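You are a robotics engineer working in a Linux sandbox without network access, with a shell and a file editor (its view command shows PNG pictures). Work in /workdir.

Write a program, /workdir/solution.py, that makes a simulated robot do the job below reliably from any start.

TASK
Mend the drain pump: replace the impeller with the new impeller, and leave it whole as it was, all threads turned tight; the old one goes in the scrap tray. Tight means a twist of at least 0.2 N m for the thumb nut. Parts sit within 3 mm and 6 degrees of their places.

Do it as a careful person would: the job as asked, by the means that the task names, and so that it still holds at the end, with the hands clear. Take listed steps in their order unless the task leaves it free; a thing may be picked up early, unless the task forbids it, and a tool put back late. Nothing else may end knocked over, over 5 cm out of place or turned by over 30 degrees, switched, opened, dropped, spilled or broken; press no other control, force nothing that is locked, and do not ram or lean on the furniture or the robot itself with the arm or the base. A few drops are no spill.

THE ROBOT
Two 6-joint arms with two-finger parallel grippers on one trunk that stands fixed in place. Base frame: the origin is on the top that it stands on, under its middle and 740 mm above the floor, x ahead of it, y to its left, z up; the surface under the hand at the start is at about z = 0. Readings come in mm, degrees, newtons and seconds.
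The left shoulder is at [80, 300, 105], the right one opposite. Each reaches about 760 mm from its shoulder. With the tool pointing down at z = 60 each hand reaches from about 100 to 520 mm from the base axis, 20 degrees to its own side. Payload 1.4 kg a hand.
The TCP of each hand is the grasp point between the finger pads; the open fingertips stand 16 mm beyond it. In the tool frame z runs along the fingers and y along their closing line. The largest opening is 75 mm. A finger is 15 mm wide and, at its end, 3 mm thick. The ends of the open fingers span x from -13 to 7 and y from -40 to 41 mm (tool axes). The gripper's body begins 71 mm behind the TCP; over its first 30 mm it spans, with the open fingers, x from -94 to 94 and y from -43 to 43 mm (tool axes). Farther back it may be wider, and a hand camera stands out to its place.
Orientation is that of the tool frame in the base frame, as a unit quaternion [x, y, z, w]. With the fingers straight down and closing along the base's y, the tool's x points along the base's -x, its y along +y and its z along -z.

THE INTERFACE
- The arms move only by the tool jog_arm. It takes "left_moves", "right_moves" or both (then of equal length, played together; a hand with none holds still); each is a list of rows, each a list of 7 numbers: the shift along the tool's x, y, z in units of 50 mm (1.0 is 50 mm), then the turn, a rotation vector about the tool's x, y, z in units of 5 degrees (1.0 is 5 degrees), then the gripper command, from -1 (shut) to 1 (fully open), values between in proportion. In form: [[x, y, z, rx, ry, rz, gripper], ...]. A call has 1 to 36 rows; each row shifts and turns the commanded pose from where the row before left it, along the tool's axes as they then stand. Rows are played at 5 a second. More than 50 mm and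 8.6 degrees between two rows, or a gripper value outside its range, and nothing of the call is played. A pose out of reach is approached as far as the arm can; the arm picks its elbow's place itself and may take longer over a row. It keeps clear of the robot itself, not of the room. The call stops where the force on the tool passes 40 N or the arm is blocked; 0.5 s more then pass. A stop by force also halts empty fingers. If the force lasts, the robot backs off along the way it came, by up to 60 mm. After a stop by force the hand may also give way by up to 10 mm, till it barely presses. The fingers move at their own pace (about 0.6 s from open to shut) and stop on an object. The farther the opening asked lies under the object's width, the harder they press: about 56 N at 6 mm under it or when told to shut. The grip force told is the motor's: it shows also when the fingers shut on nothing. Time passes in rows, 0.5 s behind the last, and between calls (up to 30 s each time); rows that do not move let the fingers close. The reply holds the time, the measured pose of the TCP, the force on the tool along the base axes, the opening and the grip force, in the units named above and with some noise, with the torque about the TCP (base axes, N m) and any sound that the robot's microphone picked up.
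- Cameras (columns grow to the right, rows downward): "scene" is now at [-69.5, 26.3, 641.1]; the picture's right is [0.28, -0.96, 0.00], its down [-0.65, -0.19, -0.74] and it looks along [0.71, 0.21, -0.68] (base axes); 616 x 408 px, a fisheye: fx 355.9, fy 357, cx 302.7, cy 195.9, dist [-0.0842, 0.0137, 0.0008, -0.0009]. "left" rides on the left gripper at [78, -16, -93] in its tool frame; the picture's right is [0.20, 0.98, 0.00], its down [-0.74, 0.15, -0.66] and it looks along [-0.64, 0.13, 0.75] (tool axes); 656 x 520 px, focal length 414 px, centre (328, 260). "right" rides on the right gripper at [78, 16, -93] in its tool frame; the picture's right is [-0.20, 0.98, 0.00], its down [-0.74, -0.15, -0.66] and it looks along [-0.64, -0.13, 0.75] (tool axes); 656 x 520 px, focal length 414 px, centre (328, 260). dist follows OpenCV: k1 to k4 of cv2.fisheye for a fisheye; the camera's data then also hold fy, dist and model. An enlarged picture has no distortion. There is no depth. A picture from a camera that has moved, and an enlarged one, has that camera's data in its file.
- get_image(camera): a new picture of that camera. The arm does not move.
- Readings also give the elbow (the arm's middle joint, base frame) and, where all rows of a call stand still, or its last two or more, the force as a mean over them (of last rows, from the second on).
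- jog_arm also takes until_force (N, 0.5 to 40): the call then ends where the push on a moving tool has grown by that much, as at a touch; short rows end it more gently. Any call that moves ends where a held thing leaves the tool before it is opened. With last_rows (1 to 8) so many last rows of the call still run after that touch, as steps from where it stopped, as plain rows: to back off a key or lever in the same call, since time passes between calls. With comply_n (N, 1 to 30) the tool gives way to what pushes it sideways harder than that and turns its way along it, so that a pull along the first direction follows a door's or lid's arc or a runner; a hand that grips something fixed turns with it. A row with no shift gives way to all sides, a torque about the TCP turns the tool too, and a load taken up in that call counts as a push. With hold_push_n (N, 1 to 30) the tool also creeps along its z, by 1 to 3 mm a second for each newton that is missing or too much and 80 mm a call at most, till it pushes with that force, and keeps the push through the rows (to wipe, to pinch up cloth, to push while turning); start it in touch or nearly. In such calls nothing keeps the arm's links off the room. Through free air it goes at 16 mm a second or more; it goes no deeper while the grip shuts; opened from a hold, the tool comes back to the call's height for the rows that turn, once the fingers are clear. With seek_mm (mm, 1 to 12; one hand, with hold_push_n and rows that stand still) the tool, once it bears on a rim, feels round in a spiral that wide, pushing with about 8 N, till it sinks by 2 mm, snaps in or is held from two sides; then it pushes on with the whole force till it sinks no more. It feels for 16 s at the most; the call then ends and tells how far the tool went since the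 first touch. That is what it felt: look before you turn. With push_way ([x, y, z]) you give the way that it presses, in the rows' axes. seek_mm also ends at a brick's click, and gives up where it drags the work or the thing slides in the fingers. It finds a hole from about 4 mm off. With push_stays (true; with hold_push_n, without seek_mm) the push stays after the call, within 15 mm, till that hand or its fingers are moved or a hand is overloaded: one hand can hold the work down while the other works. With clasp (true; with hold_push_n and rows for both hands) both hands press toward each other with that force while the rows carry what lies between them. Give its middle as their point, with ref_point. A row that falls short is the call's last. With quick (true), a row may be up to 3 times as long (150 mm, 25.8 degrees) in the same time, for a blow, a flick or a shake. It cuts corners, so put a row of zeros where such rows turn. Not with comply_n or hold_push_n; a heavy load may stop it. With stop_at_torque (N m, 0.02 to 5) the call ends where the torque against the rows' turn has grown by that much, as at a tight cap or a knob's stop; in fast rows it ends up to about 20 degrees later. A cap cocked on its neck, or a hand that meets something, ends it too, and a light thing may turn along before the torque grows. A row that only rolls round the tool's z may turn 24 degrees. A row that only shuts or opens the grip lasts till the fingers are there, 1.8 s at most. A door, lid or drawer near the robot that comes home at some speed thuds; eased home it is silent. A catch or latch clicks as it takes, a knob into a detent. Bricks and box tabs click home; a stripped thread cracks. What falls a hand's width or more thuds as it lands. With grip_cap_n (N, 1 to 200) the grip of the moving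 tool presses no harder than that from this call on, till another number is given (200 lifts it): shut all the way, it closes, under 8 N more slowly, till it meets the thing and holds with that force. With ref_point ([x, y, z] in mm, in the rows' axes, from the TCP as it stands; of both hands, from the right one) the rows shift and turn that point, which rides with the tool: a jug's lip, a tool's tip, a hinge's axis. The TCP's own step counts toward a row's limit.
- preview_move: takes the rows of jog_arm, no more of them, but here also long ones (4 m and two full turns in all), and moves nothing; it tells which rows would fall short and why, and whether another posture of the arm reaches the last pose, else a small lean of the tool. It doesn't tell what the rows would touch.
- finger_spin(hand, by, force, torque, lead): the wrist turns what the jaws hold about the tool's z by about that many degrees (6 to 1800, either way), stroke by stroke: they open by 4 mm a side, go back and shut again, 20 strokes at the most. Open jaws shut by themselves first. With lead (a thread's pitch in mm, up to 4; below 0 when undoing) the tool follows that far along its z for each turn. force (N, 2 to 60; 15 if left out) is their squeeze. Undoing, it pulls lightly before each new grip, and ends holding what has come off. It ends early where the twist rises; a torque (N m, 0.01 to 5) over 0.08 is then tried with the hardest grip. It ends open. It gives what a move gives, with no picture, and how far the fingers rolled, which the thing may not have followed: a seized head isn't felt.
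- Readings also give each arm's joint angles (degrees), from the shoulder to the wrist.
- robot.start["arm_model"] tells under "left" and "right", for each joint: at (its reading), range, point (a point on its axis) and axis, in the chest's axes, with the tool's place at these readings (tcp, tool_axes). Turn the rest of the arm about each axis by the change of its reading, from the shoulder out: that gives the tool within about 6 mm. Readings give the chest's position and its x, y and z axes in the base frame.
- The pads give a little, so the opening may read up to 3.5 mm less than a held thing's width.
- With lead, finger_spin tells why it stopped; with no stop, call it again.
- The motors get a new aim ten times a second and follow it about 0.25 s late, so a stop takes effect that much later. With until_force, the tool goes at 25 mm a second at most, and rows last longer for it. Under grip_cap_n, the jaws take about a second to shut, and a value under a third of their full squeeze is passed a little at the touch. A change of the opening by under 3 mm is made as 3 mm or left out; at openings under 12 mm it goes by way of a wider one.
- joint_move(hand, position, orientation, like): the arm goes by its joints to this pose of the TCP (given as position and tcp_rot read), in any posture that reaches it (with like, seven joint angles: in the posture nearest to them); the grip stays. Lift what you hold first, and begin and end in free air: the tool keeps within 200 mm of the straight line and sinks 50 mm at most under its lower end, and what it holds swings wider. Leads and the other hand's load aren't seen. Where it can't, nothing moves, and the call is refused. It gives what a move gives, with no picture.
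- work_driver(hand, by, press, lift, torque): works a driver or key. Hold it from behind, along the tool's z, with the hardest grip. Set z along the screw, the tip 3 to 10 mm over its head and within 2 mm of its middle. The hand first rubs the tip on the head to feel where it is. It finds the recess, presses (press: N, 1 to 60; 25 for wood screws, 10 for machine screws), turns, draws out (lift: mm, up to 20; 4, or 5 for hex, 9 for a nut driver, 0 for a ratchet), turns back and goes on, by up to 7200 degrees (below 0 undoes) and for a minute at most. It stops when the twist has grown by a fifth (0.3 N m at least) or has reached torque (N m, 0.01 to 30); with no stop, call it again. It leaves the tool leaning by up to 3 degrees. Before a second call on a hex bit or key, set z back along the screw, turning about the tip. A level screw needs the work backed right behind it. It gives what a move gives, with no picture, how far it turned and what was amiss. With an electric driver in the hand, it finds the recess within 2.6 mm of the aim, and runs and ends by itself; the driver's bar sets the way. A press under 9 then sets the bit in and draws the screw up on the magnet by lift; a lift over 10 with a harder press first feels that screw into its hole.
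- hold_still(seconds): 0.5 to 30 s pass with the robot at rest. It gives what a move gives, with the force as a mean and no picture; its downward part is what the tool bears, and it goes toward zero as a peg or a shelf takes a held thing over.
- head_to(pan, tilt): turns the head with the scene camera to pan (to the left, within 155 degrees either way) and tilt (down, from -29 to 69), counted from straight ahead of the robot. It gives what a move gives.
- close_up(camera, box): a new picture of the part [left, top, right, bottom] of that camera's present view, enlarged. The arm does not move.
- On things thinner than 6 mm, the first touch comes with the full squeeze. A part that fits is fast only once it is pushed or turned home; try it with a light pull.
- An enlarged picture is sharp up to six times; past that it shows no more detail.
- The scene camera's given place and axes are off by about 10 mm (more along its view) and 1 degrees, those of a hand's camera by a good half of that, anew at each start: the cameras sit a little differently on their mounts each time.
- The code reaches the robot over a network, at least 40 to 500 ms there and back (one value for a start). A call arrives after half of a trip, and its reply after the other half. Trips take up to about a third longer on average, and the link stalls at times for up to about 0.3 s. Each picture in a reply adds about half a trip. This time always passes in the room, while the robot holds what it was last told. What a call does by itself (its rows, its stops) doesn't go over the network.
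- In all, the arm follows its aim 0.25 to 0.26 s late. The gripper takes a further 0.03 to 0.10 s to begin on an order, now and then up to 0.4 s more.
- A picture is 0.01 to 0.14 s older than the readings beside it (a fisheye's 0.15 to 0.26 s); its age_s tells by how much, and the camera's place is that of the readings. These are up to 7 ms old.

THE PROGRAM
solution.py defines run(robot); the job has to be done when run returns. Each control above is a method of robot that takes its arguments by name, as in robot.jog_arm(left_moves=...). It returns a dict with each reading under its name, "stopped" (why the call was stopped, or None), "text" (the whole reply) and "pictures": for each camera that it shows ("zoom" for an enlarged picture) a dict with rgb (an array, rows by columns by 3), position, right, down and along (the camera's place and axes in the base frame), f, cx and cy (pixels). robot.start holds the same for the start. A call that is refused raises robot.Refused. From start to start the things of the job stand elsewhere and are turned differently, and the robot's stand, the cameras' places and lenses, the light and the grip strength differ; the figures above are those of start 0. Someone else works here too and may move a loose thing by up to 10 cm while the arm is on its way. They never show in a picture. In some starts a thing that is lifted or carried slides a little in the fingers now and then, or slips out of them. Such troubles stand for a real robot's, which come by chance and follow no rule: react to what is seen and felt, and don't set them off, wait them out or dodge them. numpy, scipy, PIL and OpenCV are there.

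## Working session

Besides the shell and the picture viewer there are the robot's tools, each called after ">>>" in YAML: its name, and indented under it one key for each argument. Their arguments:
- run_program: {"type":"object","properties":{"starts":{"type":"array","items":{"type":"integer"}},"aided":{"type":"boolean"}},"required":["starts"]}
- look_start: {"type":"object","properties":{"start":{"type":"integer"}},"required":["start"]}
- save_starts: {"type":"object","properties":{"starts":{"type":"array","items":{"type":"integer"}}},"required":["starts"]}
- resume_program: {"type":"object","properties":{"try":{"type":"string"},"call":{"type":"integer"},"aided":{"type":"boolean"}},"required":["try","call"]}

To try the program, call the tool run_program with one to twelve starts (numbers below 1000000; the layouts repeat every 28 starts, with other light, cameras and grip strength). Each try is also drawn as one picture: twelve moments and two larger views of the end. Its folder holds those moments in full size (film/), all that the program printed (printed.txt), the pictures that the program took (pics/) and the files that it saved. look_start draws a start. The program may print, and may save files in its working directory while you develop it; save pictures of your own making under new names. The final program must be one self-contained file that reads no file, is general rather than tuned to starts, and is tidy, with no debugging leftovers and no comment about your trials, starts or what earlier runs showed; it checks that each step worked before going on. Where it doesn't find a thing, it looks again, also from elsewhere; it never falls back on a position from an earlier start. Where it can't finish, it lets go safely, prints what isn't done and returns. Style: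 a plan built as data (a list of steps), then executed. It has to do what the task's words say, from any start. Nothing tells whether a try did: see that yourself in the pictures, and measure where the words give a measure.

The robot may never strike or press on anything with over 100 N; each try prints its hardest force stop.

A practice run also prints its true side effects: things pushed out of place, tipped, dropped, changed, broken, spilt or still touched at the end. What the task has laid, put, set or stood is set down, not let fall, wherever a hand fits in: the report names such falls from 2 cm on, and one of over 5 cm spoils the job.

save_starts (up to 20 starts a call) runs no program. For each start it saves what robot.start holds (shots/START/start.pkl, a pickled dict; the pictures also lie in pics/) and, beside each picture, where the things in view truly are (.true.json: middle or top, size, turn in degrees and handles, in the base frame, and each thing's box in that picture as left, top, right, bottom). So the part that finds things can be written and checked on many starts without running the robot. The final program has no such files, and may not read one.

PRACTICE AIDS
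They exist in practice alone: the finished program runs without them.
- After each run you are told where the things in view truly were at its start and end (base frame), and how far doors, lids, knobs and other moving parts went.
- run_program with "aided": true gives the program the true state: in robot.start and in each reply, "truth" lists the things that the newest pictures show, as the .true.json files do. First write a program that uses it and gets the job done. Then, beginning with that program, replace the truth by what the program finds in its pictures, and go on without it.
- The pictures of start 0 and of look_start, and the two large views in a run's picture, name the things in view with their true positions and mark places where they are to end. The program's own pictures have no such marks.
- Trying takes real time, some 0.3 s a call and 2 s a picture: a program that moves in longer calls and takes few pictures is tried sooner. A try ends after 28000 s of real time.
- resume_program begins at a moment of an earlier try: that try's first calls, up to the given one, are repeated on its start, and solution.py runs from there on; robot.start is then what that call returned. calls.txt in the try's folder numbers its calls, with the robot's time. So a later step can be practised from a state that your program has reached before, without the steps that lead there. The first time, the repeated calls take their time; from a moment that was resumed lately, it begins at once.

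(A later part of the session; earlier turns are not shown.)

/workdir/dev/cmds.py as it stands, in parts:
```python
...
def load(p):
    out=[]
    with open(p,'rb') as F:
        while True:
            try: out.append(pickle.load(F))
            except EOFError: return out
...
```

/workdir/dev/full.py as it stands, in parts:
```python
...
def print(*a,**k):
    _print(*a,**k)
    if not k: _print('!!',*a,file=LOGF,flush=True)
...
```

```bash
cd /workdir; cat src/10_geometry.py; cat src/30_vision.py
```

```text
"""Mend the drain pump: swap its impeller, scrap the old one, and close it up tight.

Lengths are in mm and angles in degrees. A pose is a 4 x 4 matrix.
"""
from collections import namedtuple
from contextlib import suppress
from functools import lru_cache, partial
from itertools import product

import cv2
import numpy as np
from scipy.spatial.transform import Rotation


class Trouble(Exception):
    """A step did not work."""


class Blocked(Trouble):
    """Something held an arm back."""


# ---------------------------------------------------------------- geometry

def rx(angle):
    c, s = np.cos(np.radians(angle)), np.sin(np.radians(angle))
    return np.array([[1, 0, 0], [0, c, -s], [0, s, c]])


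def ry(angle):
    c, s = np.cos(np.radians(angle)), np.sin(np.radians(angle))
    return np.array([[c, 0, s], [0, 1, 0], [-s, 0, c]])


def rz(angle):
    c, s = np.cos(np.radians(angle)), np.sin(np.radians(angle))
    return np.array([[c, -s, 0], [s, c, 0], [0, 0, 1]])


def frame(R=np.eye(3), p=(0, 0, 0)):
    T = np.eye(4)
    T[:3, :3], T[:3, 3] = R, p
    return T


def shift(x=0, y=0, z=0):
    return frame(p=(x, y, z))


def inv(T):
    return frame(T[:3, :3].T, -T[:3, :3].T @ T[:3, 3])


def act(T, points):
    return np.asarray(points, float) @ T[:3, :3].T + T[:3, 3]


def twist(v):
    return frame(Rotation.from_rotvec(v[3:], degrees=True).as_matrix(), v[:3])


def untwist(T):
    return np.r_[T[:3, 3], Rotation.from_matrix(T[:3, :3]).as_rotvec(degrees=True)]


def norm(v, axis=None):
    return np.linalg.norm(v, axis=axis)


def wrap(angle, period=360):
    return (angle + period / 2) % period - period / 2


def heading(T):
    return np.degrees(np.arctan2(T[1, 0], T[0, 0]))


def lean(T):
    """The angle between a pose's z and the upright."""
    return np.degrees(np.arccos(np.clip(T[2, 2], -1, 1)))


def standing(xy, yaw=0, z=0):
    return frame(rz(yaw), (xy[0], xy[1], z))


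def pointing_down(p, yaw, tilt=0):
    """A tool pose; with a tilt the fingers point away from the hand's camera."""
    return frame(rz(yaw) @ np.diag([-1., 1, -1]) @ ry(-tilt), p)


def between(A, B, mm, degrees=6):
    """Poses along the straight way from A to B, without A."""
    v = untwist(inv(A) @ B)
    n = int(np.ceil(max(norm(v[:3]) / mm, norm(v[3:]) / degrees, 1e-6)))
    return [A @ twist(v * (i + 1) / n) for i in range(n)]


# -------------------------------------------------------------- kinematics

SIDE = {'left': 1, 'right': -1}
LIMITS = np.array([[-148, 173], [-88, 118], [2, 175], [-88, 88], [2, 178], [-118, 118]], float)
UPPER_ARM, FOREARM, FOREARM_BEND, WRIST = 264.0, 252.24, 13.76, 74.0
WRIST_TO_TCP, WRIST_MOTOR = np.array([44.2, 0, 166.2]), np.array([-70, 0, 0])


def arm_root(side):
    return np.array([60., 300 * SIDE[side], 105])


def arm_chain(side, q):
    """The tool's pose, and the places of shoulder, elbow, both wrist joints and the motor that juts out there."""
    s = SIDE[side]
    R = rz(-s * q[0])
    joints = [arm_root(side) + R @ [20, 0, 0]]
    links = (0, 0, UPPER_ARM), ry(-FOREARM_BEND) @ [0, 0, FOREARM], (0, 0, WRIST)
    for angle, link in zip(q[1:4], links):
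        R = R @ ry(angle)
        joints.append(joints[-1] + R @ link)
    joints.append(joints[-1] + R @ WRIST_MOTOR)
    R = R @ rx(-s * (q[4] - 90)) @ rz(-s * q[5])
    return frame(R, joints[3] + R @ WRIST_TO_TCP), np.array(joints)


def forward(side, q):
    return arm_chain(side, q)[0]


def inverse(side, T):
    """Joint angles for a tool pose; beyond reach, the elbow's angle is out of range."""
    s, R = SIDE[side], T[:3, :3]
    w = T[:3, 3] - R @ WRIST_TO_TCP - arm_root(side)
    swing = np.degrees(np.arctan2(w[1], w[0]))
    R = rz(-swing) @ R
    yaw = np.degrees(np.arcsin(np.clip(-R[1, 2], -1, 1)))
    pitch = np.degrees(np.arctan2(R[0, 2], R[2, 2])) % 360
    R = rx(-yaw) @ ry(-pitch) @ R
    roll = np.degrees(np.arctan2(R[1, 0], R[0, 0]))
    out = np.hypot(w[0], w[1]) - 20 - WRIST * np.sin(np.radians(pitch))
    up = w[2] - WRIST * np.cos(np.radians(pitch))
    c = (out ** 2 + up ** 2 - UPPER_ARM ** 2 - FOREARM ** 2) / (2 * UPPER_ARM * FOREARM)
    bend = np.arccos(c) if abs(c) <= 1 else -1.
    shoulder = np.degrees(np.arctan2(out, up) - np.arctan2(FOREARM * np.sin(bend), UPPER_ARM + FOREARM * c))
    elbow = np.degrees(bend) + FOREARM_BEND
    return np.array([-s * swing, shoulder, elbow, pitch - shoulder - elbow, 90 - s * yaw, -s * roll])


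def joint_room(q):
    """How far the nearest joint is from its end."""
    return min((q - LIMITS[:, 0]).min(), (LIMITS[:, 1] - q).min())


def joint_steps(a, b, degrees):
    n = int(abs(b - a).max() / degrees) + 1
    return [a + (b - a) * (i + 1) / n for i in range(n)]


# ------------------------------------------------ fitting shapes to pictures

Edges = namedtuple('Edges', 'points pixels normals weights')
Fit = namedtuple('Fit', 'pose cov score count')
POOR_IN_SHADING = 'black', 'orange', 'red'
EDGE_GAP, REACHES = 3.5, (10, 8, 6, 4, 3, 2)  # pixels
GLIMPSED, SEEN, FOUND, SURELY_FOUND = .4, .5, .6, .75  # scores of a fit


class Picture:
    """A picture without distortion. Poses given to it are in its camera's frame."""

    def __init__(self, data, scale=1):
        self.rgb = cv2.resize(data['rgb'], None, fx=scale, fy=scale, interpolation=cv2.INTER_AREA)
        self.f, self.centre = data['f'] * scale, np.array([data['cx'], data['cy']]) * scale - .5
        self.size = np.array(self.rgb.shape[1::-1])
        U, _, V = np.linalg.svd(np.c_[data['right'], data['down'], data['along']])
        self.camera = frame(U @ V, data['position'])
        self.hidden = np.zeros(self.rgb.shape[:2], np.uint8)
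        root = np.sqrt(cv2.GaussianBlur(self.rgb.astype(np.float32), (0, 0), .7) + 8)
        grey = root.mean(2, keepdims=True)
        self.tones = np.concatenate([grey, 1.2 * (root - grey)], 2)
        self.ridge_maps = None

    def project(self, points):
        return points[..., :2] / np.maximum(points[..., 2:], 1) * self.f + self.centre

    def rays(self, pixels):
        return np.c_[(pixels - self.centre) / self.f, np.ones(len(pixels))]

    def hide(self, points, margin):
        """Leave the hull of these points out of all fits."""
        hull = cv2.convexHull(self.project(points).clip(-5000, 5000).astype(np.int32))
        cv2.fillConvexPoly(self.hidden, hull, 1)
        cv2.polylines(self.hidden, [hull], True, 1, 2 * margin)

    def shows(self, pixels):
        inside = ((pixels > 4) & (pixels < self.size - 5)).all(1)
        u, v = pixels[inside].round().astype(int).T
        inside[inside] = self.hidden[v, u] == 0
        return inside

    def cast(self, bodies, pixels):
        """Depth, solid's number and face normal of the first thing under each pixel."""
        rays = self.rays(pixels)
        depth, which, normal = np.full(len(rays), 1e9), np.full(len(rays), -1), np.zeros((len(rays), 3))
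        for k, (solid, T) in enumerate((s, T) for shape, T in bodies for s in shape):
            R = T[:3, :3] @ solid.R
            o, d = -(act(T, solid.centre) @ R) / solid.half, rays @ R / solid.half
            d[abs(d) < 1e-12] = 1e-12
            a, b = (-1 - o) / d, (1 - o) / d
            near, far = np.minimum(a, b), np.maximum(a, b)
            if solid.round:
                A, B = d[:, 0] ** 2 + d[:, 1] ** 2, d[:, :2] @ o[:2]
                D = B * B - A * (o[:2] @ o[:2] - 1)
                root = np.sqrt(np.maximum(D, 0))
                near[:, 0] = near[:, 1] = np.where(D > 0, (-B - root) / A, 1e9)
                far[:, 0] = far[:, 1] = (root - B) / A
            t = near.max(1)
            hit = np.flatnonzero((t < far.min(1)) & (t > 0) & (t < depth))
            face = near[hit].argmax(1)
            n = np.eye(3)[face] * -np.sign(d[hit])
            if solid.round:
                n = np.where(face[:, None] < 2, (o + t[hit, None] * d[hit]) * [1, 1, 0], n)
            depth[hit], which[hit], normal[hit] = t[hit], k, n @ R.T
        return depth, which, normal

    def across(self, T, points, tangents):
        """Pixels and edge normals of points, and whether their edge is seen from its side."""
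        seen = act(T, points)
        pixels = self.project(seen)
        step = self.project(act(T, points + .1 * tangents)) - pixels
        length, depth = norm(step, 1) + 1e-9, seen[:, 2]
        return pixels, step[:, ::-1] * [1, -1] / length[:, None], (depth > 20) & (length * depth > .02 * self.f)

    def edges(self, shape, T, others=()):
        """The edges of a shape that should show, every few pixels."""
        step = EDGE_GAP * norm(act(T, shape[0].centre)) / self.f
        lines = [outline(solid, inv(T)[:3, 3], step) for solid in shape]
        points, tangents = (np.vstack(part) for part in zip(*lines))
        owner = np.repeat(np.arange(len(shape)), [len(p) for p, _ in lines])
        pixels, normals, ok = self.across(T, points, tangents)
        ok &= self.shows(pixels)
        points, owner, pixels, normals = points[ok], owner[ok], pixels[ok], normals[ok]
        bodies = [(shape, T), *others]
        beside = pixels + np.array([-2.5, -.3, .3, 2.5])[:, None, None] * normals
        depth, which, face = self.cast(bodies, beside.reshape(-1, 2))
        depth, which, face = depth.reshape(4, -1), which.reshape(4, -1), face.reshape(4, -1, 3)
        colour = np.array([s.colour for body in bodies for s in body[0]] + [''])[which]
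        crease = ((face[:-1] * face[1:]).sum(2) < .6) & (which[:-1] >= 0) & (which[1:] >= 0) & (colour[1:] != 'red')
        contrast = colour[:-1] != colour[1:]
        ok = (which[1:3] == owner).any(0) & (depth[1:3].min(0) > act(T, points)[:, 2] - 2.5)
        ok &= ~(crease | contrast)[::2].any(0)
        ok &= contrast[1] | ((crease[1] | (abs(depth[1] - depth[2]) > 4)) & ~np.isin(colour[1], POOR_IN_SHADING))
        return Edges(points[ok], pixels[ok], normals[ok], np.where(contrast[1], 1, .5)[ok])

    def match(self, edges, reach):
        """For each edge point the nearest strong change of tone across it, and its strength."""
        steps = np.arange(-reach - 2, reach + 2.01, .5)
        along, profile = edges.normals[:, ::-1] * [1, -1], 0
        for k in (-1.2, 0, 1.2):
            at = ((edges.pixels + k * along)[:, None] + steps[:, None] * edges.normals[:, None]).astype(np.float32)
            profile = profile + cv2.remap(self.tones, at, None, cv2.INTER_LINEAR, borderMode=cv2.BORDER_REPLICATE) / 3
        change, steps = norm(profile[:, 4:] - profile[:, :-4], 2), steps[3:-3]
        before, here, after = change[:, :-2], change[:, 1:-1], change[:, 2:]
        merit = ((here >= after) & (here > before)) * np.minimum(here, 2) * np.exp(-.5 * (steps / (.8 * reach)) ** 2)
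        best = np.arange(len(merit)), merit.argmax(1)
        a, b, c = before[best], here[best], after[best]
        offset = steps[best[1]] + .25 * np.clip((a - c) / np.minimum(a - 2 * b + c, -1e-6), -1, 1)
        return edges.pixels + offset[:, None] * edges.normals, (merit[best] > 0) * np.clip((b - .25) / .75, 0, 1)

    def support(self, edges, chance=.45):
        """How many pixels' length of the edges the picture bears out, beyond the share that chance would."""
        if not len(edges.points):
            return 0
        goals, strength = self.match(edges, 3)
        return EDGE_GAP * (strength * (norm(goals - edges.pixels, 1) < 2) - chance) @ edges.weights

    def ridges(self):
        """Half-size maps of edge strength, for eight directions."""
        if self.ridge_maps is None:
            soft = cv2.GaussianBlur(self.tones, (0, 0), 1.2)
            gx, gy = cv2.Sobel(soft, -1, 1, 0) / 8, cv2.Sobel(soft, -1, 0, 1) / 8
            maps = []
            for angle in np.arange(8) * np.pi / 8:
                c, s = np.float32([np.cos(angle), np.sin(angle)])
                m = np.clip(norm(gx * c + gy * s, 2) - 1.5 * norm(gy * c - gx * s, 2), 0, .35) * (self.hidden == 0)
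                m = cv2.GaussianBlur(cv2.dilate(m, np.ones((3, 3))), (0, 0), 1.5)[::2, ::2]
                maps.append(m - .7 * cv2.blur(m, (15, 15)))
            self.ridge_maps = np.array(maps)
        return self.ridge_maps

    def slide(self, edges, T, reach, scales):
        """Votes and poses, got by sliding and scaling the edges over the picture."""
        k, pad = int(reach / 2), 40
        maps = np.pad(self.ridges(), ((0, 0), (k + pad, k + pad), (k + pad, k + pad)))
        way = np.round(np.arctan2(edges.normals[:, 1], edges.normals[:, 0]) / np.pi * 8).astype(int) % 8
        middle = act(T, edges.points.mean(0))
        for scale in scales:
            scaled = frame(p=middle * (1 / scale - 1)) @ T
            at = (self.project(act(scaled, edges.points)) / 2).round().astype(int) + pad
            at = at.clip(0, np.array(maps.shape[:0:-1]) - 2 * k - 1)
            votes = sum(w * maps[a, v:v + 2 * k + 1, u:u + 2 * k + 1] for (u, v), a, w in zip(at, way, edges.weights))
            v, u = np.unravel_index(votes.argmax(), votes.shape)
            step = np.array([u - k, v - k]) * 2 * middle[2] / scale / self.f
            yield votes.max() / np.sqrt(edges.weights.sum()), shift(*step) @ scaled

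    def refine(self, edges_at, expected, cov, T, reaches=REACHES):
        """Pull a pose onto the picture's edges; cov tells how far it may be from the expected one."""
        trust = np.linalg.inv(cov)
        for reach in reaches:
            edges = edges_at(T)
            if len(edges.points) < 12:
                return Fit(expected, cov, 0, 0)
            goals, strength = self.match(edges, reach)
            strength = strength * edges.weights
            for _ in range(4):
                seen = act(T, edges.points)
                miss = ((goals - self.project(seen)) * edges.normals).sum(1)
                slope = np.c_[edges.normals, -(edges.normals * seen[:, :2]).sum(1) / seen[:, 2]]
                slope = slope * (self.f / seen[:, 2:]) @ T[:3, :3]
                J = np.c_[slope, np.radians(np.cross(edges.points, slope))]
                w = strength / (1 + (miss / max(.6, reach / 3)) ** 2) ** 2 / 3
                H = J.T @ (J * w[:, None]) + trust
                T = T @ twist(np.linalg.solve(H, J.T @ (w * miss) - trust @ untwist(inv(expected) @ T)))
        return Fit(T, np.linalg.inv(H), (strength * (abs(miss) < 1)).sum() / edges.weights.sum(), len(miss))

    def fit(self, edges_at, expected, cov, wide=0, scales=(.89, .925, .96, 1, 1.04, 1.08, 1.12), turns=(np.eye(3),)):
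        """The best pose near the expected one, or within so many pixels of it at one of these turns."""
        slid = []
        for guess in [expected @ frame(turn) for turn in turns if wide]:
            edges = edges_at(guess)
            if len(edges.points) >= 12:
                slid += [(votes, guess, T) for votes, T in self.slide(edges, guess, wide, scales)]
        starts = [(0, expected, expected), *sorted(slid, key=lambda start: -start[0])[:4]]
        return best_fit(self.refine(edges_at, guess, cov, T) for _, guess, T in starts)


def best_fit(fits):
    return max(fits, key=lambda fit: fit.score)


def outline(solid, eye, step):
    """Points and tangents on a solid's edges and silhouettes."""
    points, tangents = [], []

    def line(through, axis):
        n = max(1, int(2 * solid.half[axis] / step))
        row = np.tile(np.array(through, float), (n, 1))
        row[:, axis] = (np.arange(n) + .5) / n * 2 - 1
        points.append(row)
        tangents.append(np.tile(np.eye(3)[axis], (n, 1)))

    if solid.round:
        a = np.linspace(0, 2 * np.pi, max(10, int(2 * np.pi * solid.half[0] / step)), endpoint=False)
        for end in both(1):
            points.append(np.c_[np.cos(a), np.sin(a), np.full(len(a), end)])
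            tangents.append(np.c_[-np.sin(a), np.cos(a), 0 * a])
        x, y, _ = (eye - solid.centre) @ solid.R / solid.half
        if np.hypot(x, y) > 1:
            for a in np.arctan2(y, x) + np.array(both(np.arccos(1 / np.hypot(x, y)))):
                line((np.cos(a), np.sin(a), 0), 2)
    else:
        for axis in range(3):
            for u in both(1):
                for v in both(1):
                    line(np.insert([u, v], axis, 0), axis)
    return np.vstack(points) * solid.half @ solid.R.T + solid.centre, np.vstack(tangents) @ solid.R.T


def finger_edges(picture, T, width):
    """The silhouettes of both fingers, as their own camera sees them."""
    points, tangents = [], []
    for side in both(1):
        for line in FINGER_EDGES:
            line = (line + [0, width / 2, 0]) * [1, side, 1]
            for a, b in zip(line[:-1], line[1:]):
                n = int(abs(a[2] - b[2]) / 1.5)
                points.append(a + (np.arange(n)[:, None] + .5) / n * (b - a))
                tangents.append(np.tile((b - a) / norm(b - a), (n, 1)))
    points = np.vstack(points)
    pixels, normals, ok = picture.across(T, points, np.vstack(tangents))
    ok &= picture.shows(pixels) & ((points[:, 0] > 0) | (np.sign(points[:, 1]) * inv(T)[1, 3] < width / 2 - 6))
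    return Edges(points[ok], pixels[ok], normals[ok], np.ones(ok.sum()))


def hide_gripper(picture, T, width):
    tip = [[5.4, 0, 17], [-7, 0, 17], [5.4, 3, 17], [5.4, 7.5, -8], [5.4, 0, -8], [-29, 1, -8]]
    root = [[5.4, 7.5, -8], [5.4, 0, -8], [-29, 1, -8], [5.5, 26, -52], [5.5, 26, -70], [5.5, 2, -70], [-78, 4, -60]]
    for side in both(1):
        for hull in (tip, root):
            picture.hide(act(T, (np.array(hull) + [0, width / 2, 0]) * [1, side, 1]), 4)
    picture.hide(act(T, [[x, y, z] for x in (-100, 4) for y in both(62) for z in (-57, -75)]), 4)


def spread(*deviations):
    return np.diag(np.square(np.array(deviations, float)))
```

```bash
cd /workdir; wc -l runs/049_start212/calls.txt; head -5 runs/049_start212/calls.txt | cut -c1-300; ls runs/049_start212/pics | head -60; cat dev/dbg.py; cat dev/full.py; cat mk.sh
```

```text
566 runs/049_start212/calls.txt
1 1.4 s head_to
2 1.4 s get_image
3 1.6 s close_up
4 17.1 s close_up
5 22.4 s close_up
000_left.json
000_left.png
000_right.json
000_right.png
000_scene.json
000_scene.png
002_scene.json
002_scene.png
003_zoom.json
003_zoom.png
004_zoom.json
004_zoom.png
006_zoom.json
006_zoom.png
008_zoom.json
008_zoom.png
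009_zoom.json
009_zoom.png
011_zoom.json
011_zoom.png
014_scene.json
014_scene.png
016_scene.json
016_scene.png
017_zoom.json
017_zoom.png
020_scene.json
020_scene.png
021_zoom.json
021_zoom.png
024_scene.json
024_scene.png
026_scene.json
026_scene.png
027_zoom.json
027_zoom.png
033_right.json
033_right.png
034_left.json
034_left.png
037_left.json
037_left.png
041_scene.json
041_scene.png
042_zoom.json
042_zoom.png
045_scene.json
045_scene.png
047_scene.json
047_scene.png
048_zoom.json
048_zoom.png
051_right.json
051_right.png
054_right.json
054_right.png
057_right.json
057_right.png
059_right.json
059_right.png
# development only: logging, overlays
import pickle, sys, time, os
np.set_printoptions(precision=2,suppress=True,linewidth=200)
LOGF=open('log.txt','a') if os.path.basename(os.getcwd()).count('_start') else sys.stdout
def log(*a): print(*a,file=LOGF,flush=True)
def overlay(pic,edges_at,fit,scale=1):
    im=cv2.resize((255*(pic.rgb/255.)**.8).astype('uint8'),None,fx=scale,fy=scale,interpolation=cv2.INTER_CUBIC)
    e=edges_at(fit.pose)
    if len(e.points):
        g,w=pic.match(e,2); ok=(norm(g-e.pixels,1)<1)&(w>0)
        for p,o in zip(e.pixels,ok): cv2.circle(im,tuple(int(x) for x in ((p+.5)*scale-.5)*16),12,(0,255,0) if o else (255,0,255),-1,cv2.LINE_AA,4)
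    return im
class Rec:
    n=0; truth=None
    def __init__(s,robot):
        s.r=robot; s.start=robot.start; s.Refused=robot.Refused; s.calls=[]; s.last=robot.start; s.truth=robot.start.get('truth')
    def __getattr__(s,name):
        def f(**k):
            try: r=getattr(s.r,name)(**k)
            except s.Refused as e:
                log('REFUSED',name,e); raise
            Rec.n+=1
            e={a:b for a,b in r.items() if a!='pictures'}
            if r.get('truth'): s.truth=r['truth']
            with open('calls.pkl','ab') as F: pickle.dump((Rec.n,name,k,e),F)
            h=k.get('hand') or ('left' if 'left_moves' in k else 'right' if 'right_moves' in k else None)
            opts={a:b for a,b in k.items() if not a.endswith('moves') and a not in('hand','position','orientation')}
            if h and h+'_position' in r:
                extra=[l for l in r['text'].split('\n') if not l.startswith(('t:','left_','right_','chest','head pan')) and 'joints allow' not in l]
                log(f"#{Rec.n} t{r['t']} {name[:6]} {h[0]} n{len(k.get(h+'_moves',[]))}",r[h+'_position'],'F',r[h+'_force'],r[h+'_moment'],'w',r[h+'_width'],r[h+'_grip_force'],opts or '',*extra)
                s.last=r
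            else: log(f'#{Rec.n}',name,opts)
            for p in r.get('pictures',{}).values(): p['n']=Rec.n
            return r
        return f
_init=Picture.__init__
def _i(s,d,*a): _init(s,d,*a); s.n=d.get('n',0); s.k=0; s.data=d
Picture.__init__=_i
_fit=Picture.fit
def _f(s,edges_at,expected,cov,*a,**k):
    t=time.time(); f=_fit(s,edges_at,expected,cov,*a,**k); s.k+=1
    log(f'   fit {s.n}.{s.k} {sys._getframe(1).f_code.co_name} score {f.score:.2f} n {f.count} moved',untwist(inv(expected)@f.pose),'sd',np.sqrt(np.diag(f.cov)),f'{time.time()-t:.1f}s')
    if LOGF is not sys.stdout: cv2.imwrite(f'fit{s.n:04d}_{s.k}.jpg',overlay(s,edges_at,f)[...,::-1],[1,92])
    return f
Picture.fit=_f
def true(robot,name): return [t for t in robot.truth if t['name']==name]
def tell(robot,*names):
    log('   TRUTH',[(t['name'],t['centre'],t['yaw'],t['tilt']) for t in robot.truth if 'centre' in t and any(n in t['name'] for n in names)])
def keep(name,**k): pickle.dump(k,open(name+'.pkl','wb'))
def keep_view(name,arm,pic,**k): keep(name,data=pic.data,camera=pic.camera,hidden=pic.hidden,eye=arm.eye,pose=arm.pose,width=arm.width,**k)
def save_arm(name,*arms,**k): keep(name,arms=[{a:b for a,b in x.__dict__.items() if a!='robot'} for x in arms],n=Rec.n,**k); log('SAVED',name,'at call',Rec.n)
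def load_arm(path,robot):
    d=pickle.load(open(path,'rb')); out=[]
    for a in d['arms']: x=Arm.__new__(Arm); x.__dict__.update(a); x.robot=robot; out.append(x)
    Rec.n=d['n']; return out,d
def pumpshape(n):
    parts=[BASE,moved(VOLUTE,shift(z=65)),moved(CHAMBER,shift(z=95)),moved(NUT,shift(STUD,0,125)),moved(NUT,shift(-STUD,0,125))]
    return sum(parts[:n],[])

# development harness
_attempt,_run=attempt,run
def state(m): return dict(arms=[{a:b for a,b in x.__dict__.items() if a!='robot'} for x in m.arms],things={n:dict(at=t.at,on=None if t.on is None else getattr(t.on,'side',None) or t.on.name,last_seen=t.last_seen,not_at=t.not_at,lie=t.lie and tuple(t.lie[:2])) for n,t in m.things.items()},head_error=m.head_error,table_end=m.table_end,n=Rec.n)
def restore(robot,path):
    d=pickle.load(open(path,'rb')); m=Mechanic.__new__(Mechanic); m.robot=robot; m.things=the_things(); m.pump=m.things['pump']; m.head_error=d['head_error']; m.table_end=d['table_end']; m.arms=[]; m.setbacks=0; m.chance=np.random.default_rng(0); m.head_error=m.head_error if m.head_error.ndim==2 else shift(*m.head_error)
    for a in d['arms']: x=Arm.__new__(Arm); x.play=np.zeros(6); x.dead_ends=[]; x.__dict__.update(a); x.robot=robot; m.arms.append(x)
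    for n,t in d['things'].items():
        x=m.things[n]; l=t.pop('lie',None); t.pop('tipped',None); l and x.lay(min(x.falls,key=lambda f:abs(f.tip-l[0]))._replace(tip=l[0],roll=l[1])); x.__dict__.update(t); m.things[n].on={None:None,'left':m.arms[0],'right':m.arms[1],**m.things}[t['on']]
    Rec.n=d['n']; return m
_print=print
def print(*a,**k):
    _print(*a,**k)
    if not k: _print('!!',*a,file=LOGF,flush=True)
def attempt(m,step):
    i=PLAN.index(step) if step in PLAN else 99; keep(f'step{i}',**state(m)); log(f'==== STEP {i} {in_words(step)} at call {Rec.n} t{m.robot.last["t"]} wall {time.time()-T0:.0f}')
    ok=_attempt(m,step)
    log('   BELIEF',[(n[:9],t.pose[:3,3].round(1).tolist(),round(heading(t.pose))) for n,t in m.things.items() if t.at is not None]); log('   offsets',[a.offsets for a in m.arms])
    if m.robot.truth: tell(m.robot,'')
    return ok
def traced(cls,*names):
    for name in names:
        def wrapit(f,name):
            def g(s,*a,**k):
                log('  >',name,*[getattr(x,'name',None) or getattr(x,'side','') for x in a]); r=f(s,*a,**k)
                if name in('gauge','check_grip') :
                    for t in s.things.values():
                        if t.on in s.arms and t.seat is not None and name=='gauge': log('    miss',untwist(inv(s.pump.at@t.seat.pose)@t.pose))
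                elif name=='check_seat': log('  < seat',round(r,2),round(a[2].rise,2),[(t['centre'],t['yaw']) for t in s.robot.truth or [] if t['name'][-3:]==a[2].name[-3:] and t['centre'][2]>50])
                elif isinstance(r,(float,bool,tuple)): log('  <',name,[getattr(x,'side',x) if not isinstance(x,np.ndarray) else (x[:3,3].round(0),round(heading(x))) for x in r] if isinstance(r,tuple) else r)
                return r
            g.__name__=name; return g
        setattr(cls,name,wrapit(getattr(cls,name),name))
traced(Mechanic,'come_down','lift_off','carry','let_go','set_down','line_up','slip_on','press_home','withdraw','recover','gauge','check_seat','choose_grasp','choose_spin','choose_strokes','search_view','choose_righting','stand_up')
_follow=Arm.follow
def _fo(s,path,*a,**k):
    q0=s.q.copy(); r=_follow(s,path,*a,**k)
    with open('follow.pkl','ab') as F: pickle.dump(dict(n=Rec.n,side=s.side,q0=q0,path=path,q=s.q,cmd=inverse(s.side,s.command),opening=s.opening,width=s.width,opts=k,who=sys._getframe(1).f_code.co_name),F)
    return r
Arm.follow=_fo
_sight=Arm.sight
def _si(s,picture,shape,place,*a,**k):
    o=s.offsets.copy(); fit,p=_sight(s,picture,shape,place,*a,**k)
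    with open('sight.pkl','ab') as F: pickle.dump(dict(n=Rec.n,side=s.side,q=s.q,before=o,offsets=s.offsets,fit=tuple(fit),place=p,eye=s.eye,solids=len(shape),width=s.width,opening=s.opening),F)
    return fit,p
Arm.sight=_si
T0=time.time()
RESUME=None; UNTIL=99
def run(robot):
    r=Rec(robot)
    if RESUME is None and UNTIL==99: return _run(r)
    m=restore(r,RESUME) if RESUME else Mechanic(r); k=int(RESUME.split('step')[-1][:-4]) if RESUME else 0
    for step in PLAN[k:UNTIL]:
        if not attempt(m,step): print('GAVE UP'); return
    keep(f'step{UNTIL}',**state(m)); log('END at call',Rec.n)
#!/bin/bash
# mk.sh [python line] : src + logging harness (+ a line such as 'UNTIL=6' or 'RESUME="/workdir/runs/../step4.pkl"')
cd /workdir; cat src/*.py dev/dbg.py dev/full.py > solution.py; for l in "$@"; do echo "$l" >> solution.py; done
python -c "import ast;ast.parse(open('solution.py').read())"
```

```bash
cd /workdir; python mont.py /tmp/m200.png 3 600 runs/049_start200/film/0[5-9]*.png runs/049_start200/film/1*.png; cat mont.py
```

```text
import sys
from PIL import Image, ImageDraw
def mont(files,out,cols=2,size=None,label=True):
    ims=[Image.open(f).convert('RGB') for f in files]
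    if size: ims=[i.resize((size,int(i.height*size/i.width)),Image.LANCZOS) for i in ims]
    w=max(i.width for i in ims);h=max(i.height for i in ims)
    rows=(len(ims)+cols-1)//cols
    M=Image.new('RGB',(w*cols,h*rows))
    for k,i in enumerate(ims):
        if label: ImageDraw.Draw(i).text((3,3),'/'.join(files[k].split('/')[-3:]),fill=(255,255,0))
        M.paste(i,((k%cols)*w,(k//cols)*h))
    M.save(out)
if __name__=='__main__':
    mont(sys.argv[4:],sys.argv[1],int(sys.argv[2]),int(sys.argv[3]) or None)
```

```bash
cd /workdir; ls runs/049_start200/pics/*.png | grep -E "left|right" | sed 's/.*\///' | tr '\n' ' '; echo; ls runs/049_start212/pics/*.png | grep -E "left|right" | sed 's/.*\///' | tr '\n' ' '
```

```text
000_left.png 000_right.png 015_right.png 018_right.png 019_left.png 025_left.png 028_left.png 031_left.png 034_left.png 038_left.png 045_left.png 051_left.png 058_left.png 064_left.png 070_left.png 076_left.png 082_left.png 090_left.png 098_left.png 106_left.png 112_left.png 116_left.png 131_left.png 135_right.png 138_right.png 140_right.png 146_right.png 151_right.png 157_right.png 162_right.png 168_right.png 173_right.png 179_right.png 186_right.png 191_right.png 199_right.png 209_right.png 216_right.png 219_right.png 235_right.png 237_right.png 240_right.png 243_right.png 245_right.png 249_right.png 252_right.png 267_right.png 269_right.png 272_right.png 275_right.png 277_right.png 281_right.png 284_right.png 299_right.png 301_right.png 304_right.png 306_right.png 308_right.png 316_right.png 319_right.png 320_right.png 335_right.png 340_left.png 342_left.png 344_left.png 350_left.png 352_left.png 354_left.png 360_left.png 363_left.png 366_left.png 368_left.png 370_left.png 375_left.png 379_left.png 386_left.png 395_left.png 399_right.png 401_right.png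 404_right.png 409_right.png 411_right.png 414_right.png 416_right.png 421_right.png 426_right.png 430_right.png 444_right.png 448_right.png 451_right.png 452_right.png 457_right.png 459_right.png 461_right.png 465_right.png 467_right.png 470_right.png 472_right.png 478_right.png 483_right.png 488_right.png 493_right.png 504_right.png 509_right.png 513_left.png 515_left.png 517_left.png 521_left.png 523_left.png 526_left.png 529_left.png 534_left.png 538_left.png 543_left.png 547_left.png 550_left.png 552_left.png 555_left.png 561_left.png 566_left.png 571_left.png 576_left.png 581_left.png 587_left.png 592_left.png 597_left.png 602_left.png 607_left.png 619_right.png 621_right.png 623_right.png 627_right.png 629_right.png 632_right.png 634_right.png 640_right.png 646_right.png 650_right.png 653_right.png 655_right.png 657_right.png 662_right.png 668_right.png 673_right.png 678_right.png 684_right.png 689_right.png 694_right.png 700_right.png 706_right.png 711_right.png 721_right.png 723_right.png 733_right.png 744_left.png 747_left.png 749_left.png 751_left.png 761_left.png 
000_left.png 000_right.png 033_right.png 034_left.png 037_left.png 051_right.png 054_right.png 057_right.png 059_right.png 062_right.png 067_right.png 072_right.png 077_right.png 081_right.png 086_right.png 091_right.png 098_right.png 105_right.png 111_right.png 119_right.png 126_right.png 131_right.png 136_right.png 150_right.png 152_right.png 155_right.png 157_right.png 160_right.png 162_right.png 166_right.png 171_right.png 175_right.png 180_right.png 184_right.png 188_right.png 193_right.png 197_right.png 202_right.png 206_right.png 210_right.png 215_right.png 221_right.png 227_right.png 234_right.png 240_right.png 247_right.png 253_right.png 259_right.png 262_right.png 272_right.png 276_right.png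 286_right.png 290_right.png 299_right.png 304_right.png 317_right.png 319_right.png 322_right.png 325_right.png 327_right.png 332_right.png 336_right.png 344_right.png 347_right.png 356_right.png 359_right.png 368_right.png 371_right.png 380_right.png 383_right.png 392_right.png 396_right.png 404_right.png 407_right.png 416_right.png 419_right.png 428_right.png 431_right.png 440_right.png 444_right.png 453_right.png 456_right.png 465_right.png 468_right.png 476_right.png 480_right.png 488_right.png 492_right.png 501_right.png 504_right.png 513_right.png 517_right.png 525_right.png 529_right.png 539_right.png 543_right.png 550_right.png 553_right.png 562_right.png 565_right.png 573_right.png 576_right.png 586_right.png 590_right.png 598_right.png 601_right.png 610_right.png 613_right.png 
```

View /tmp/m200.png

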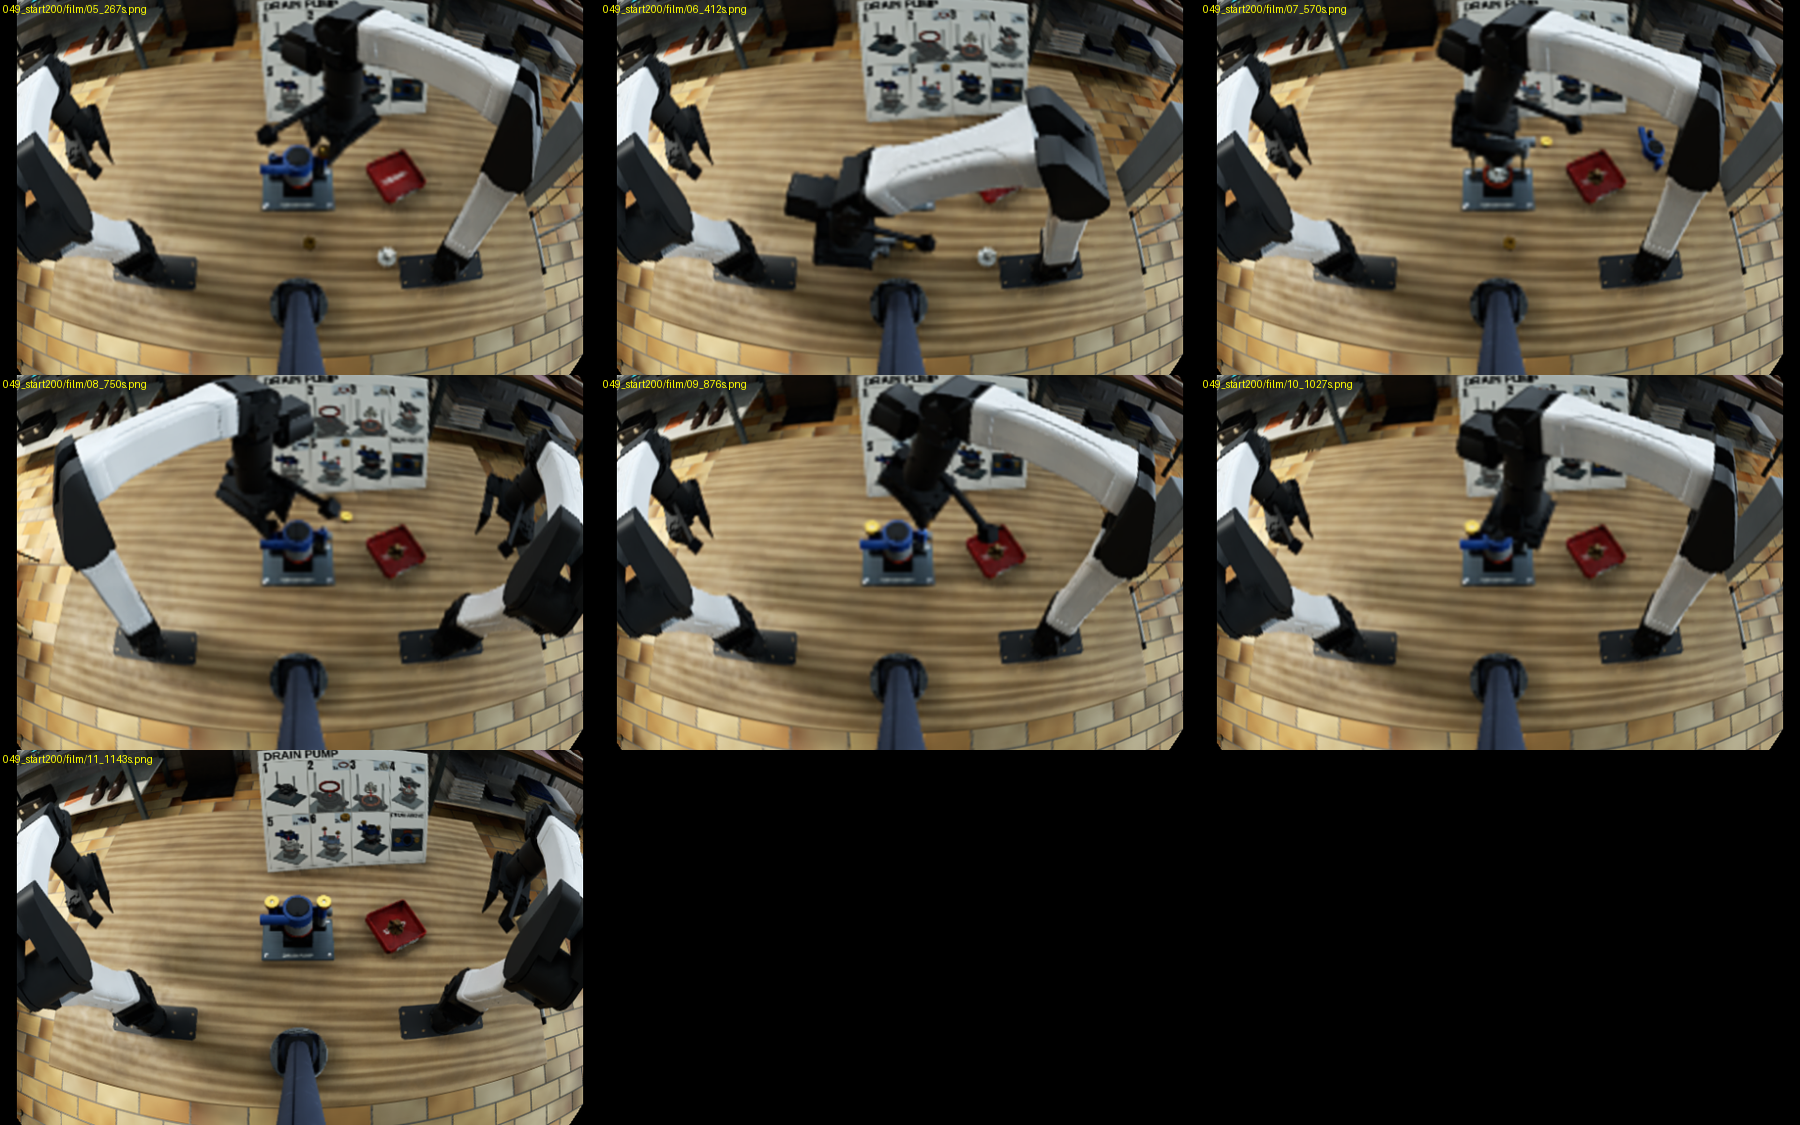

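```bash
cd /workdir; P=runs/049_start212/pics; python mont.py /tmp/m212.png 4 450 runs/049_start200/pics/395_left.png runs/049_start200/pics/411_right.png $P/136_right.png $P/150_right.png $P/262_right.png $P/272_right.png $P/299_right.png $P/304_right.png $P/317_right.png $P/332_right.png $P/336_right.png $P/344_right.png
python - <<'E'
import json,glob,numpy as np
for f in sorted(glob.glob('/workdir/runs/049_start212/pics/*_right.json')):
    n=int(f.split('/')[-1][:3])
    if 125<n<160 or 250<n<385:
        d=json.load(open(f)); print(n,np.round(d['position']),np.round(d['along'],2))
E
sed -n 250,350p runs/049_start212/calls.txt | awk '{printf "%s:%s ", $1,$4}'
```

```text
126 [146. -34. 242.] [ 0.41 -0.57 -0.72]
131 [ 271. -164.  254.] [-0.57  0.47 -0.67]
136 [114. -32. 161.] [ 0.62  0.26 -0.74]
150 [114. -32. 168.] [ 0.63  0.25 -0.74]
152 [ 140. -198.  258.] [ 0.77  0.38 -0.52]
155 [ 115. -244.  252.] [ 0.7   0.35 -0.63]
157 [ 112. -241.  242.] [ 0.69  0.35 -0.64]
253 [ 118. -143.  231.] [ 0.63 -0.44 -0.65]
259 [ 195. -295.  248.] [ 0.05  0.78 -0.62]
262 [115. -36. 144.] [ 0.08  0.75 -0.66]
272 [113. -34. 144.] [ 0.07  0.74 -0.67]
276 [ 46. 123. 147.] [ 0.59 -0.46 -0.67]
286 [ 46. 123. 141.] [ 0.59 -0.47 -0.66]
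290 [114. -33. 141.] [ 0.07  0.74 -0.67]
299 [114. -36. 145.] [ 0.07  0.73 -0.68]
304 [ 246. -310.  152.] [ 0.6  -0.43 -0.67]
317 [ 246. -310.  158.] [ 0.61 -0.43 -0.67]
319 [ 175. -293.  242.] [ 0.55  0.71 -0.44]
322 [ 182. -257.  235.] [ 0.12  0.87 -0.48]
325 [ 186. -262.  214.] [ 0.11  0.87 -0.49]
327 [ 186. -260.  179.] [ 0.11  0.87 -0.49]
332 [ 188. -258.  233.] [ 0.11  0.86 -0.5 ]
336 [165.   4. 122.] [-0.32  0.8  -0.5 ]
344 [165.   4. 118.] [-0.33  0.79 -0.52]
347 [166.   4. 121.] [-0.32  0.79 -0.52]
356 [165.   6. 120.] [-0.33  0.79 -0.52]
359 [232.  92. 120.] [-0.86  0.12 -0.5 ]
368 [233.  90. 117.] [-0.85  0.11 -0.51]
371 [166.   6. 119.] [-0.32  0.78 -0.53]
380 [164.   5. 125.] [-0.33  0.78 -0.54]
383 [107.   2. 127.] [ 0.11  0.83 -0.54]
250:jog_arm 251:jog_arm 252:get_image 253:jog_arm 254:jog_arm 255:joint_move 256:get_image 257:jog_arm 258:jog_arm 259:jog_arm 260:jog_arm 261:jog_arm 262:jog_arm 263:jog_arm 264:jog_arm 265:get_image 266:jog_arm 267:jog_arm 268:joint_move 269:get_image 270:jog_arm 271:jog_arm 272:jog_arm 273:jog_arm 274:jog_arm 275:jog_arm 276:jog_arm 277:jog_arm 278:jog_arm 279:jog_arm 280:jog_arm 281:jog_arm 282:get_image 283:jog_arm 284:get_image 285:jog_arm 286:joint_move 287:get_image 288:jog_arm 289:get_image 290:jog_arm 291:get_image 292:jog_arm 293:jog_arm 294:jog_arm 295:jog_arm 296:get_image 297:jog_arm 298:joint_move 299:get_image 300:jog_arm 301:jog_arm 302:jog_arm 303:jog_arm 304:jog_arm 305:jog_arm 306:jog_arm 307:get_image 308:jog_arm 309:joint_move 310:get_image 311:jog_arm 312:jog_arm 313:jog_arm 314:jog_arm 315:jog_arm 316:jog_arm 317:jog_arm 318:get_image 319:jog_arm 320:joint_move 321:get_image 322:jog_arm 323:jog_arm 324:jog_arm 325:jog_arm 326:jog_arm 327:jog_arm 328:jog_arm 329:get_image 330:jog_arm 331:joint_move 332:get_image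 333:jog_arm 334:jog_arm 335:jog_arm 336:jog_arm 337:jog_arm 338:jog_arm 339:jog_arm 340:get_image 341:jog_arm 342:joint_move 343:get_image 344:jog_arm 345:jog_arm 346:jog_arm 347:jog_arm 348:jog_arm 349:jog_arm 350:jog_arm 
```

View /tmp/m212.png

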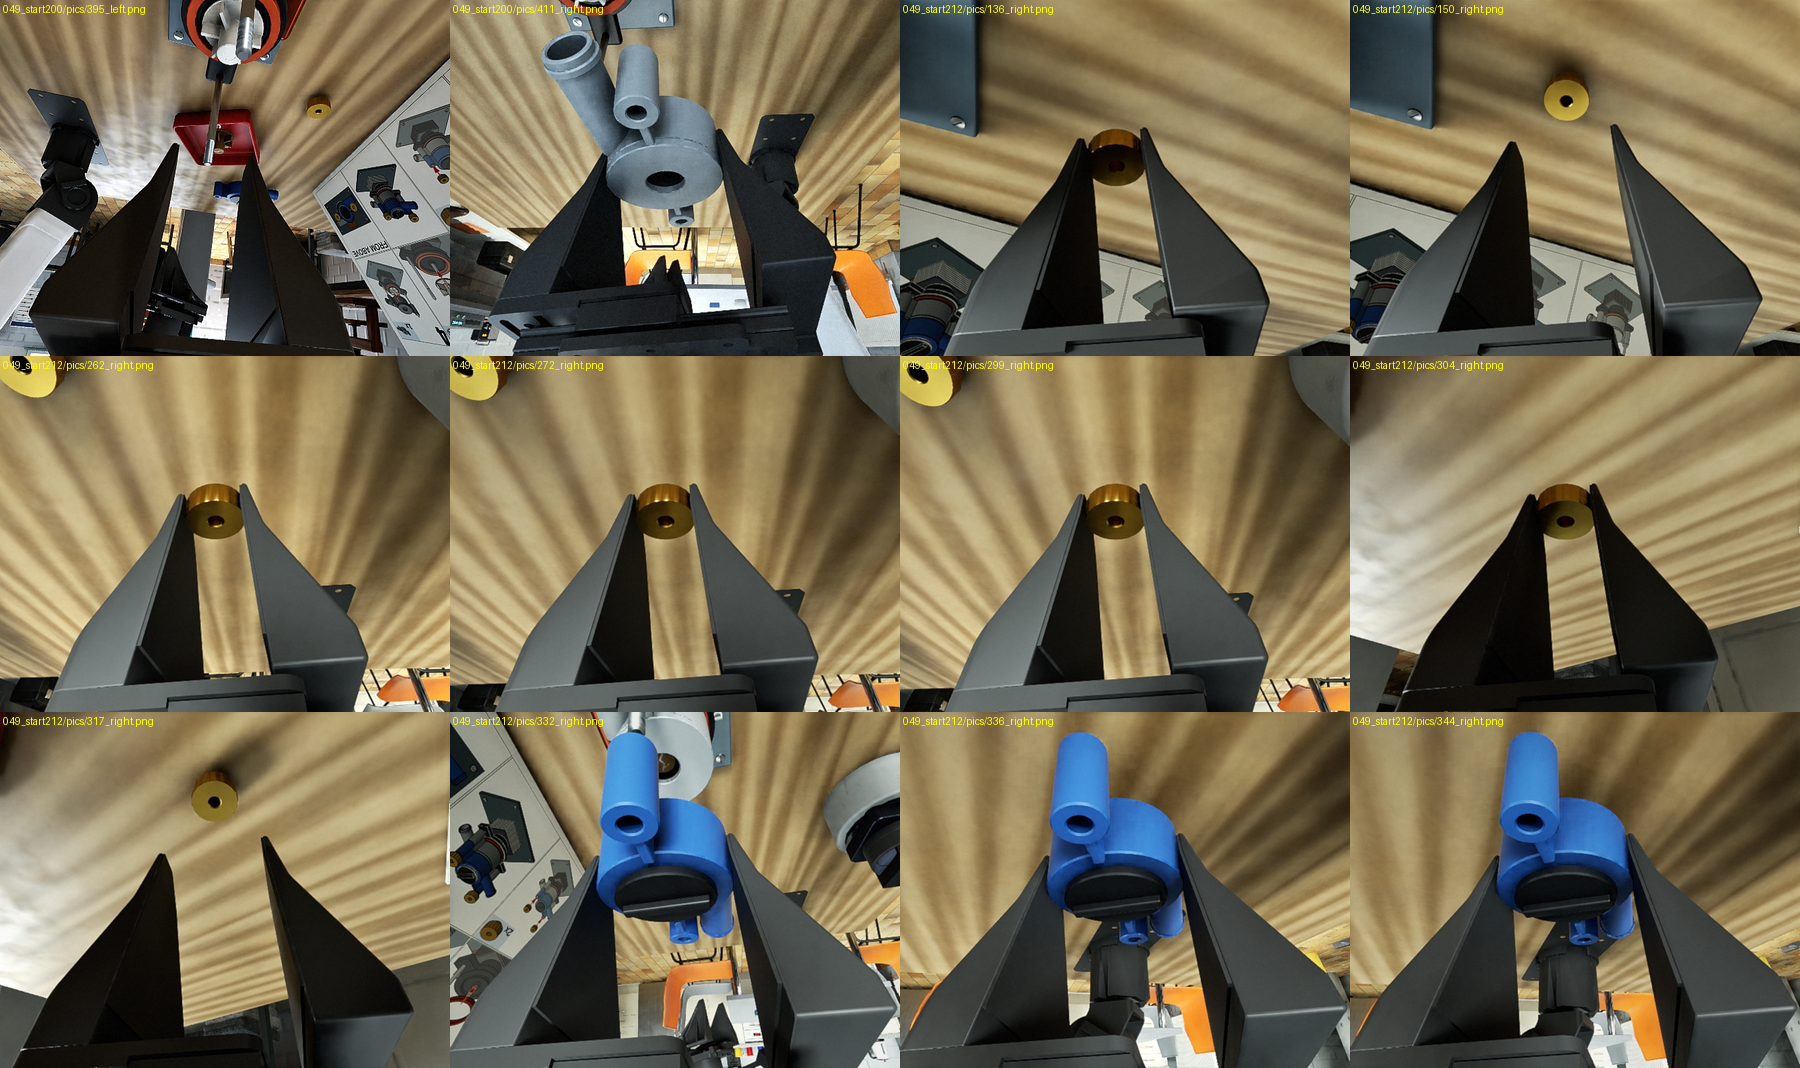

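```bash
cd /workdir; cp -r src /tmp/src_final_2; sed -n 1,60p src/20_shapes.py; cat dev/ed.py
```

```text
# ------------------------------------------------------------------ shapes

Solid = namedtuple('Solid', 'round colour R centre half')
ROD_AXES = {'x': ry(90), 'y': rx(-90), 'z': np.eye(3)}


def rod(colour, radius, low, high, at=(0, 0), axis='z'):
    centre = np.insert(np.array(at, float), 'xyz'.index(axis), (low + high) / 2)
    return Solid(True, colour, ROD_AXES[axis], centre, np.array([radius, radius, (high - low) / 2]))


def block(colour, x, y, z, R=np.eye(3)):
    spans = np.array([x, y, z], float)
    return Solid(False, colour, R, R @ spans.mean(1), (spans[:, 1] - spans[:, 0]) / 2)


def strut(a, b, radius):
    """A rod from one point to another."""
    way = np.subtract(b, a)
    R = rz(np.degrees(np.arctan2(way[1], way[0]))) @ ry(np.degrees(np.arccos(way[2] / norm(way))))
    return Solid(True, 'robot', R, np.add(a, b) / 2, np.array([radius, radius, norm(way) / 2]))


def both(size):
    return -size, size


def hole(radius, z, at=(0, 0)):
    return rod('black', radius, z, z + .05, at)


def moved(shape, T):
    return [s._replace(R=T[:3, :3] @ s.R, centre=act(T, s.centre)) for s in shape]


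def grown(shape, mm):
    return [s._replace(half=s.half + mm) for s in shape]


def bounds(shape):
    """The lowest and highest x, y and z of a shape."""
    def reach(s):
        x, y, z = abs(s.R.T) * s.half[:, None]
        return z + (np.hypot(x, y) if s.round else x + y)
    corners = np.array([s.centre + way * reach(s) for s in shape for way in both(1)])
    return np.c_[corners.min(0), corners.max(0)]


def impeller(colour):
    vanes = [block(colour, both(18.5), both(1), (0, 12), rz(angle)) for angle in (30, 90, 150)]
    return [rod(colour, 18.9, 0, 1.8), rod(colour, 7.2, 0, 23.8), *vanes]


# Each shape stands on z = 0, with the line of the pump's two studs along x.
STUD, STUD_TOP = 46, 138
BASE = [
    block('slate', both(75), both(49.9), (0, 4.5)),
    block('black', both(29.9), both(22.1), (4.5, 33)),
    block('copper', both(18), (22, 42.8), (8.7, 39.6)),
    rod('black', 17, 33, 52.5),
def sub(p,a,b):
    p='/workdir/src/'+p if '/' not in p else p
    s=open(p).read(); assert s.count(a)==1,(p,a,s.count(a)); open(p,'w').write(s.replace(a,b))
def cut(p,a,b,new):
    p='/workdir/src/'+p if '/' not in p else p
    s=open(p).read(); assert s.count(a)==1,(p,a,s.count(a)); i=s.index(a); j=s.index(b,i+1); open(p,'w').write(s[:i]+new+s[j:])
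```

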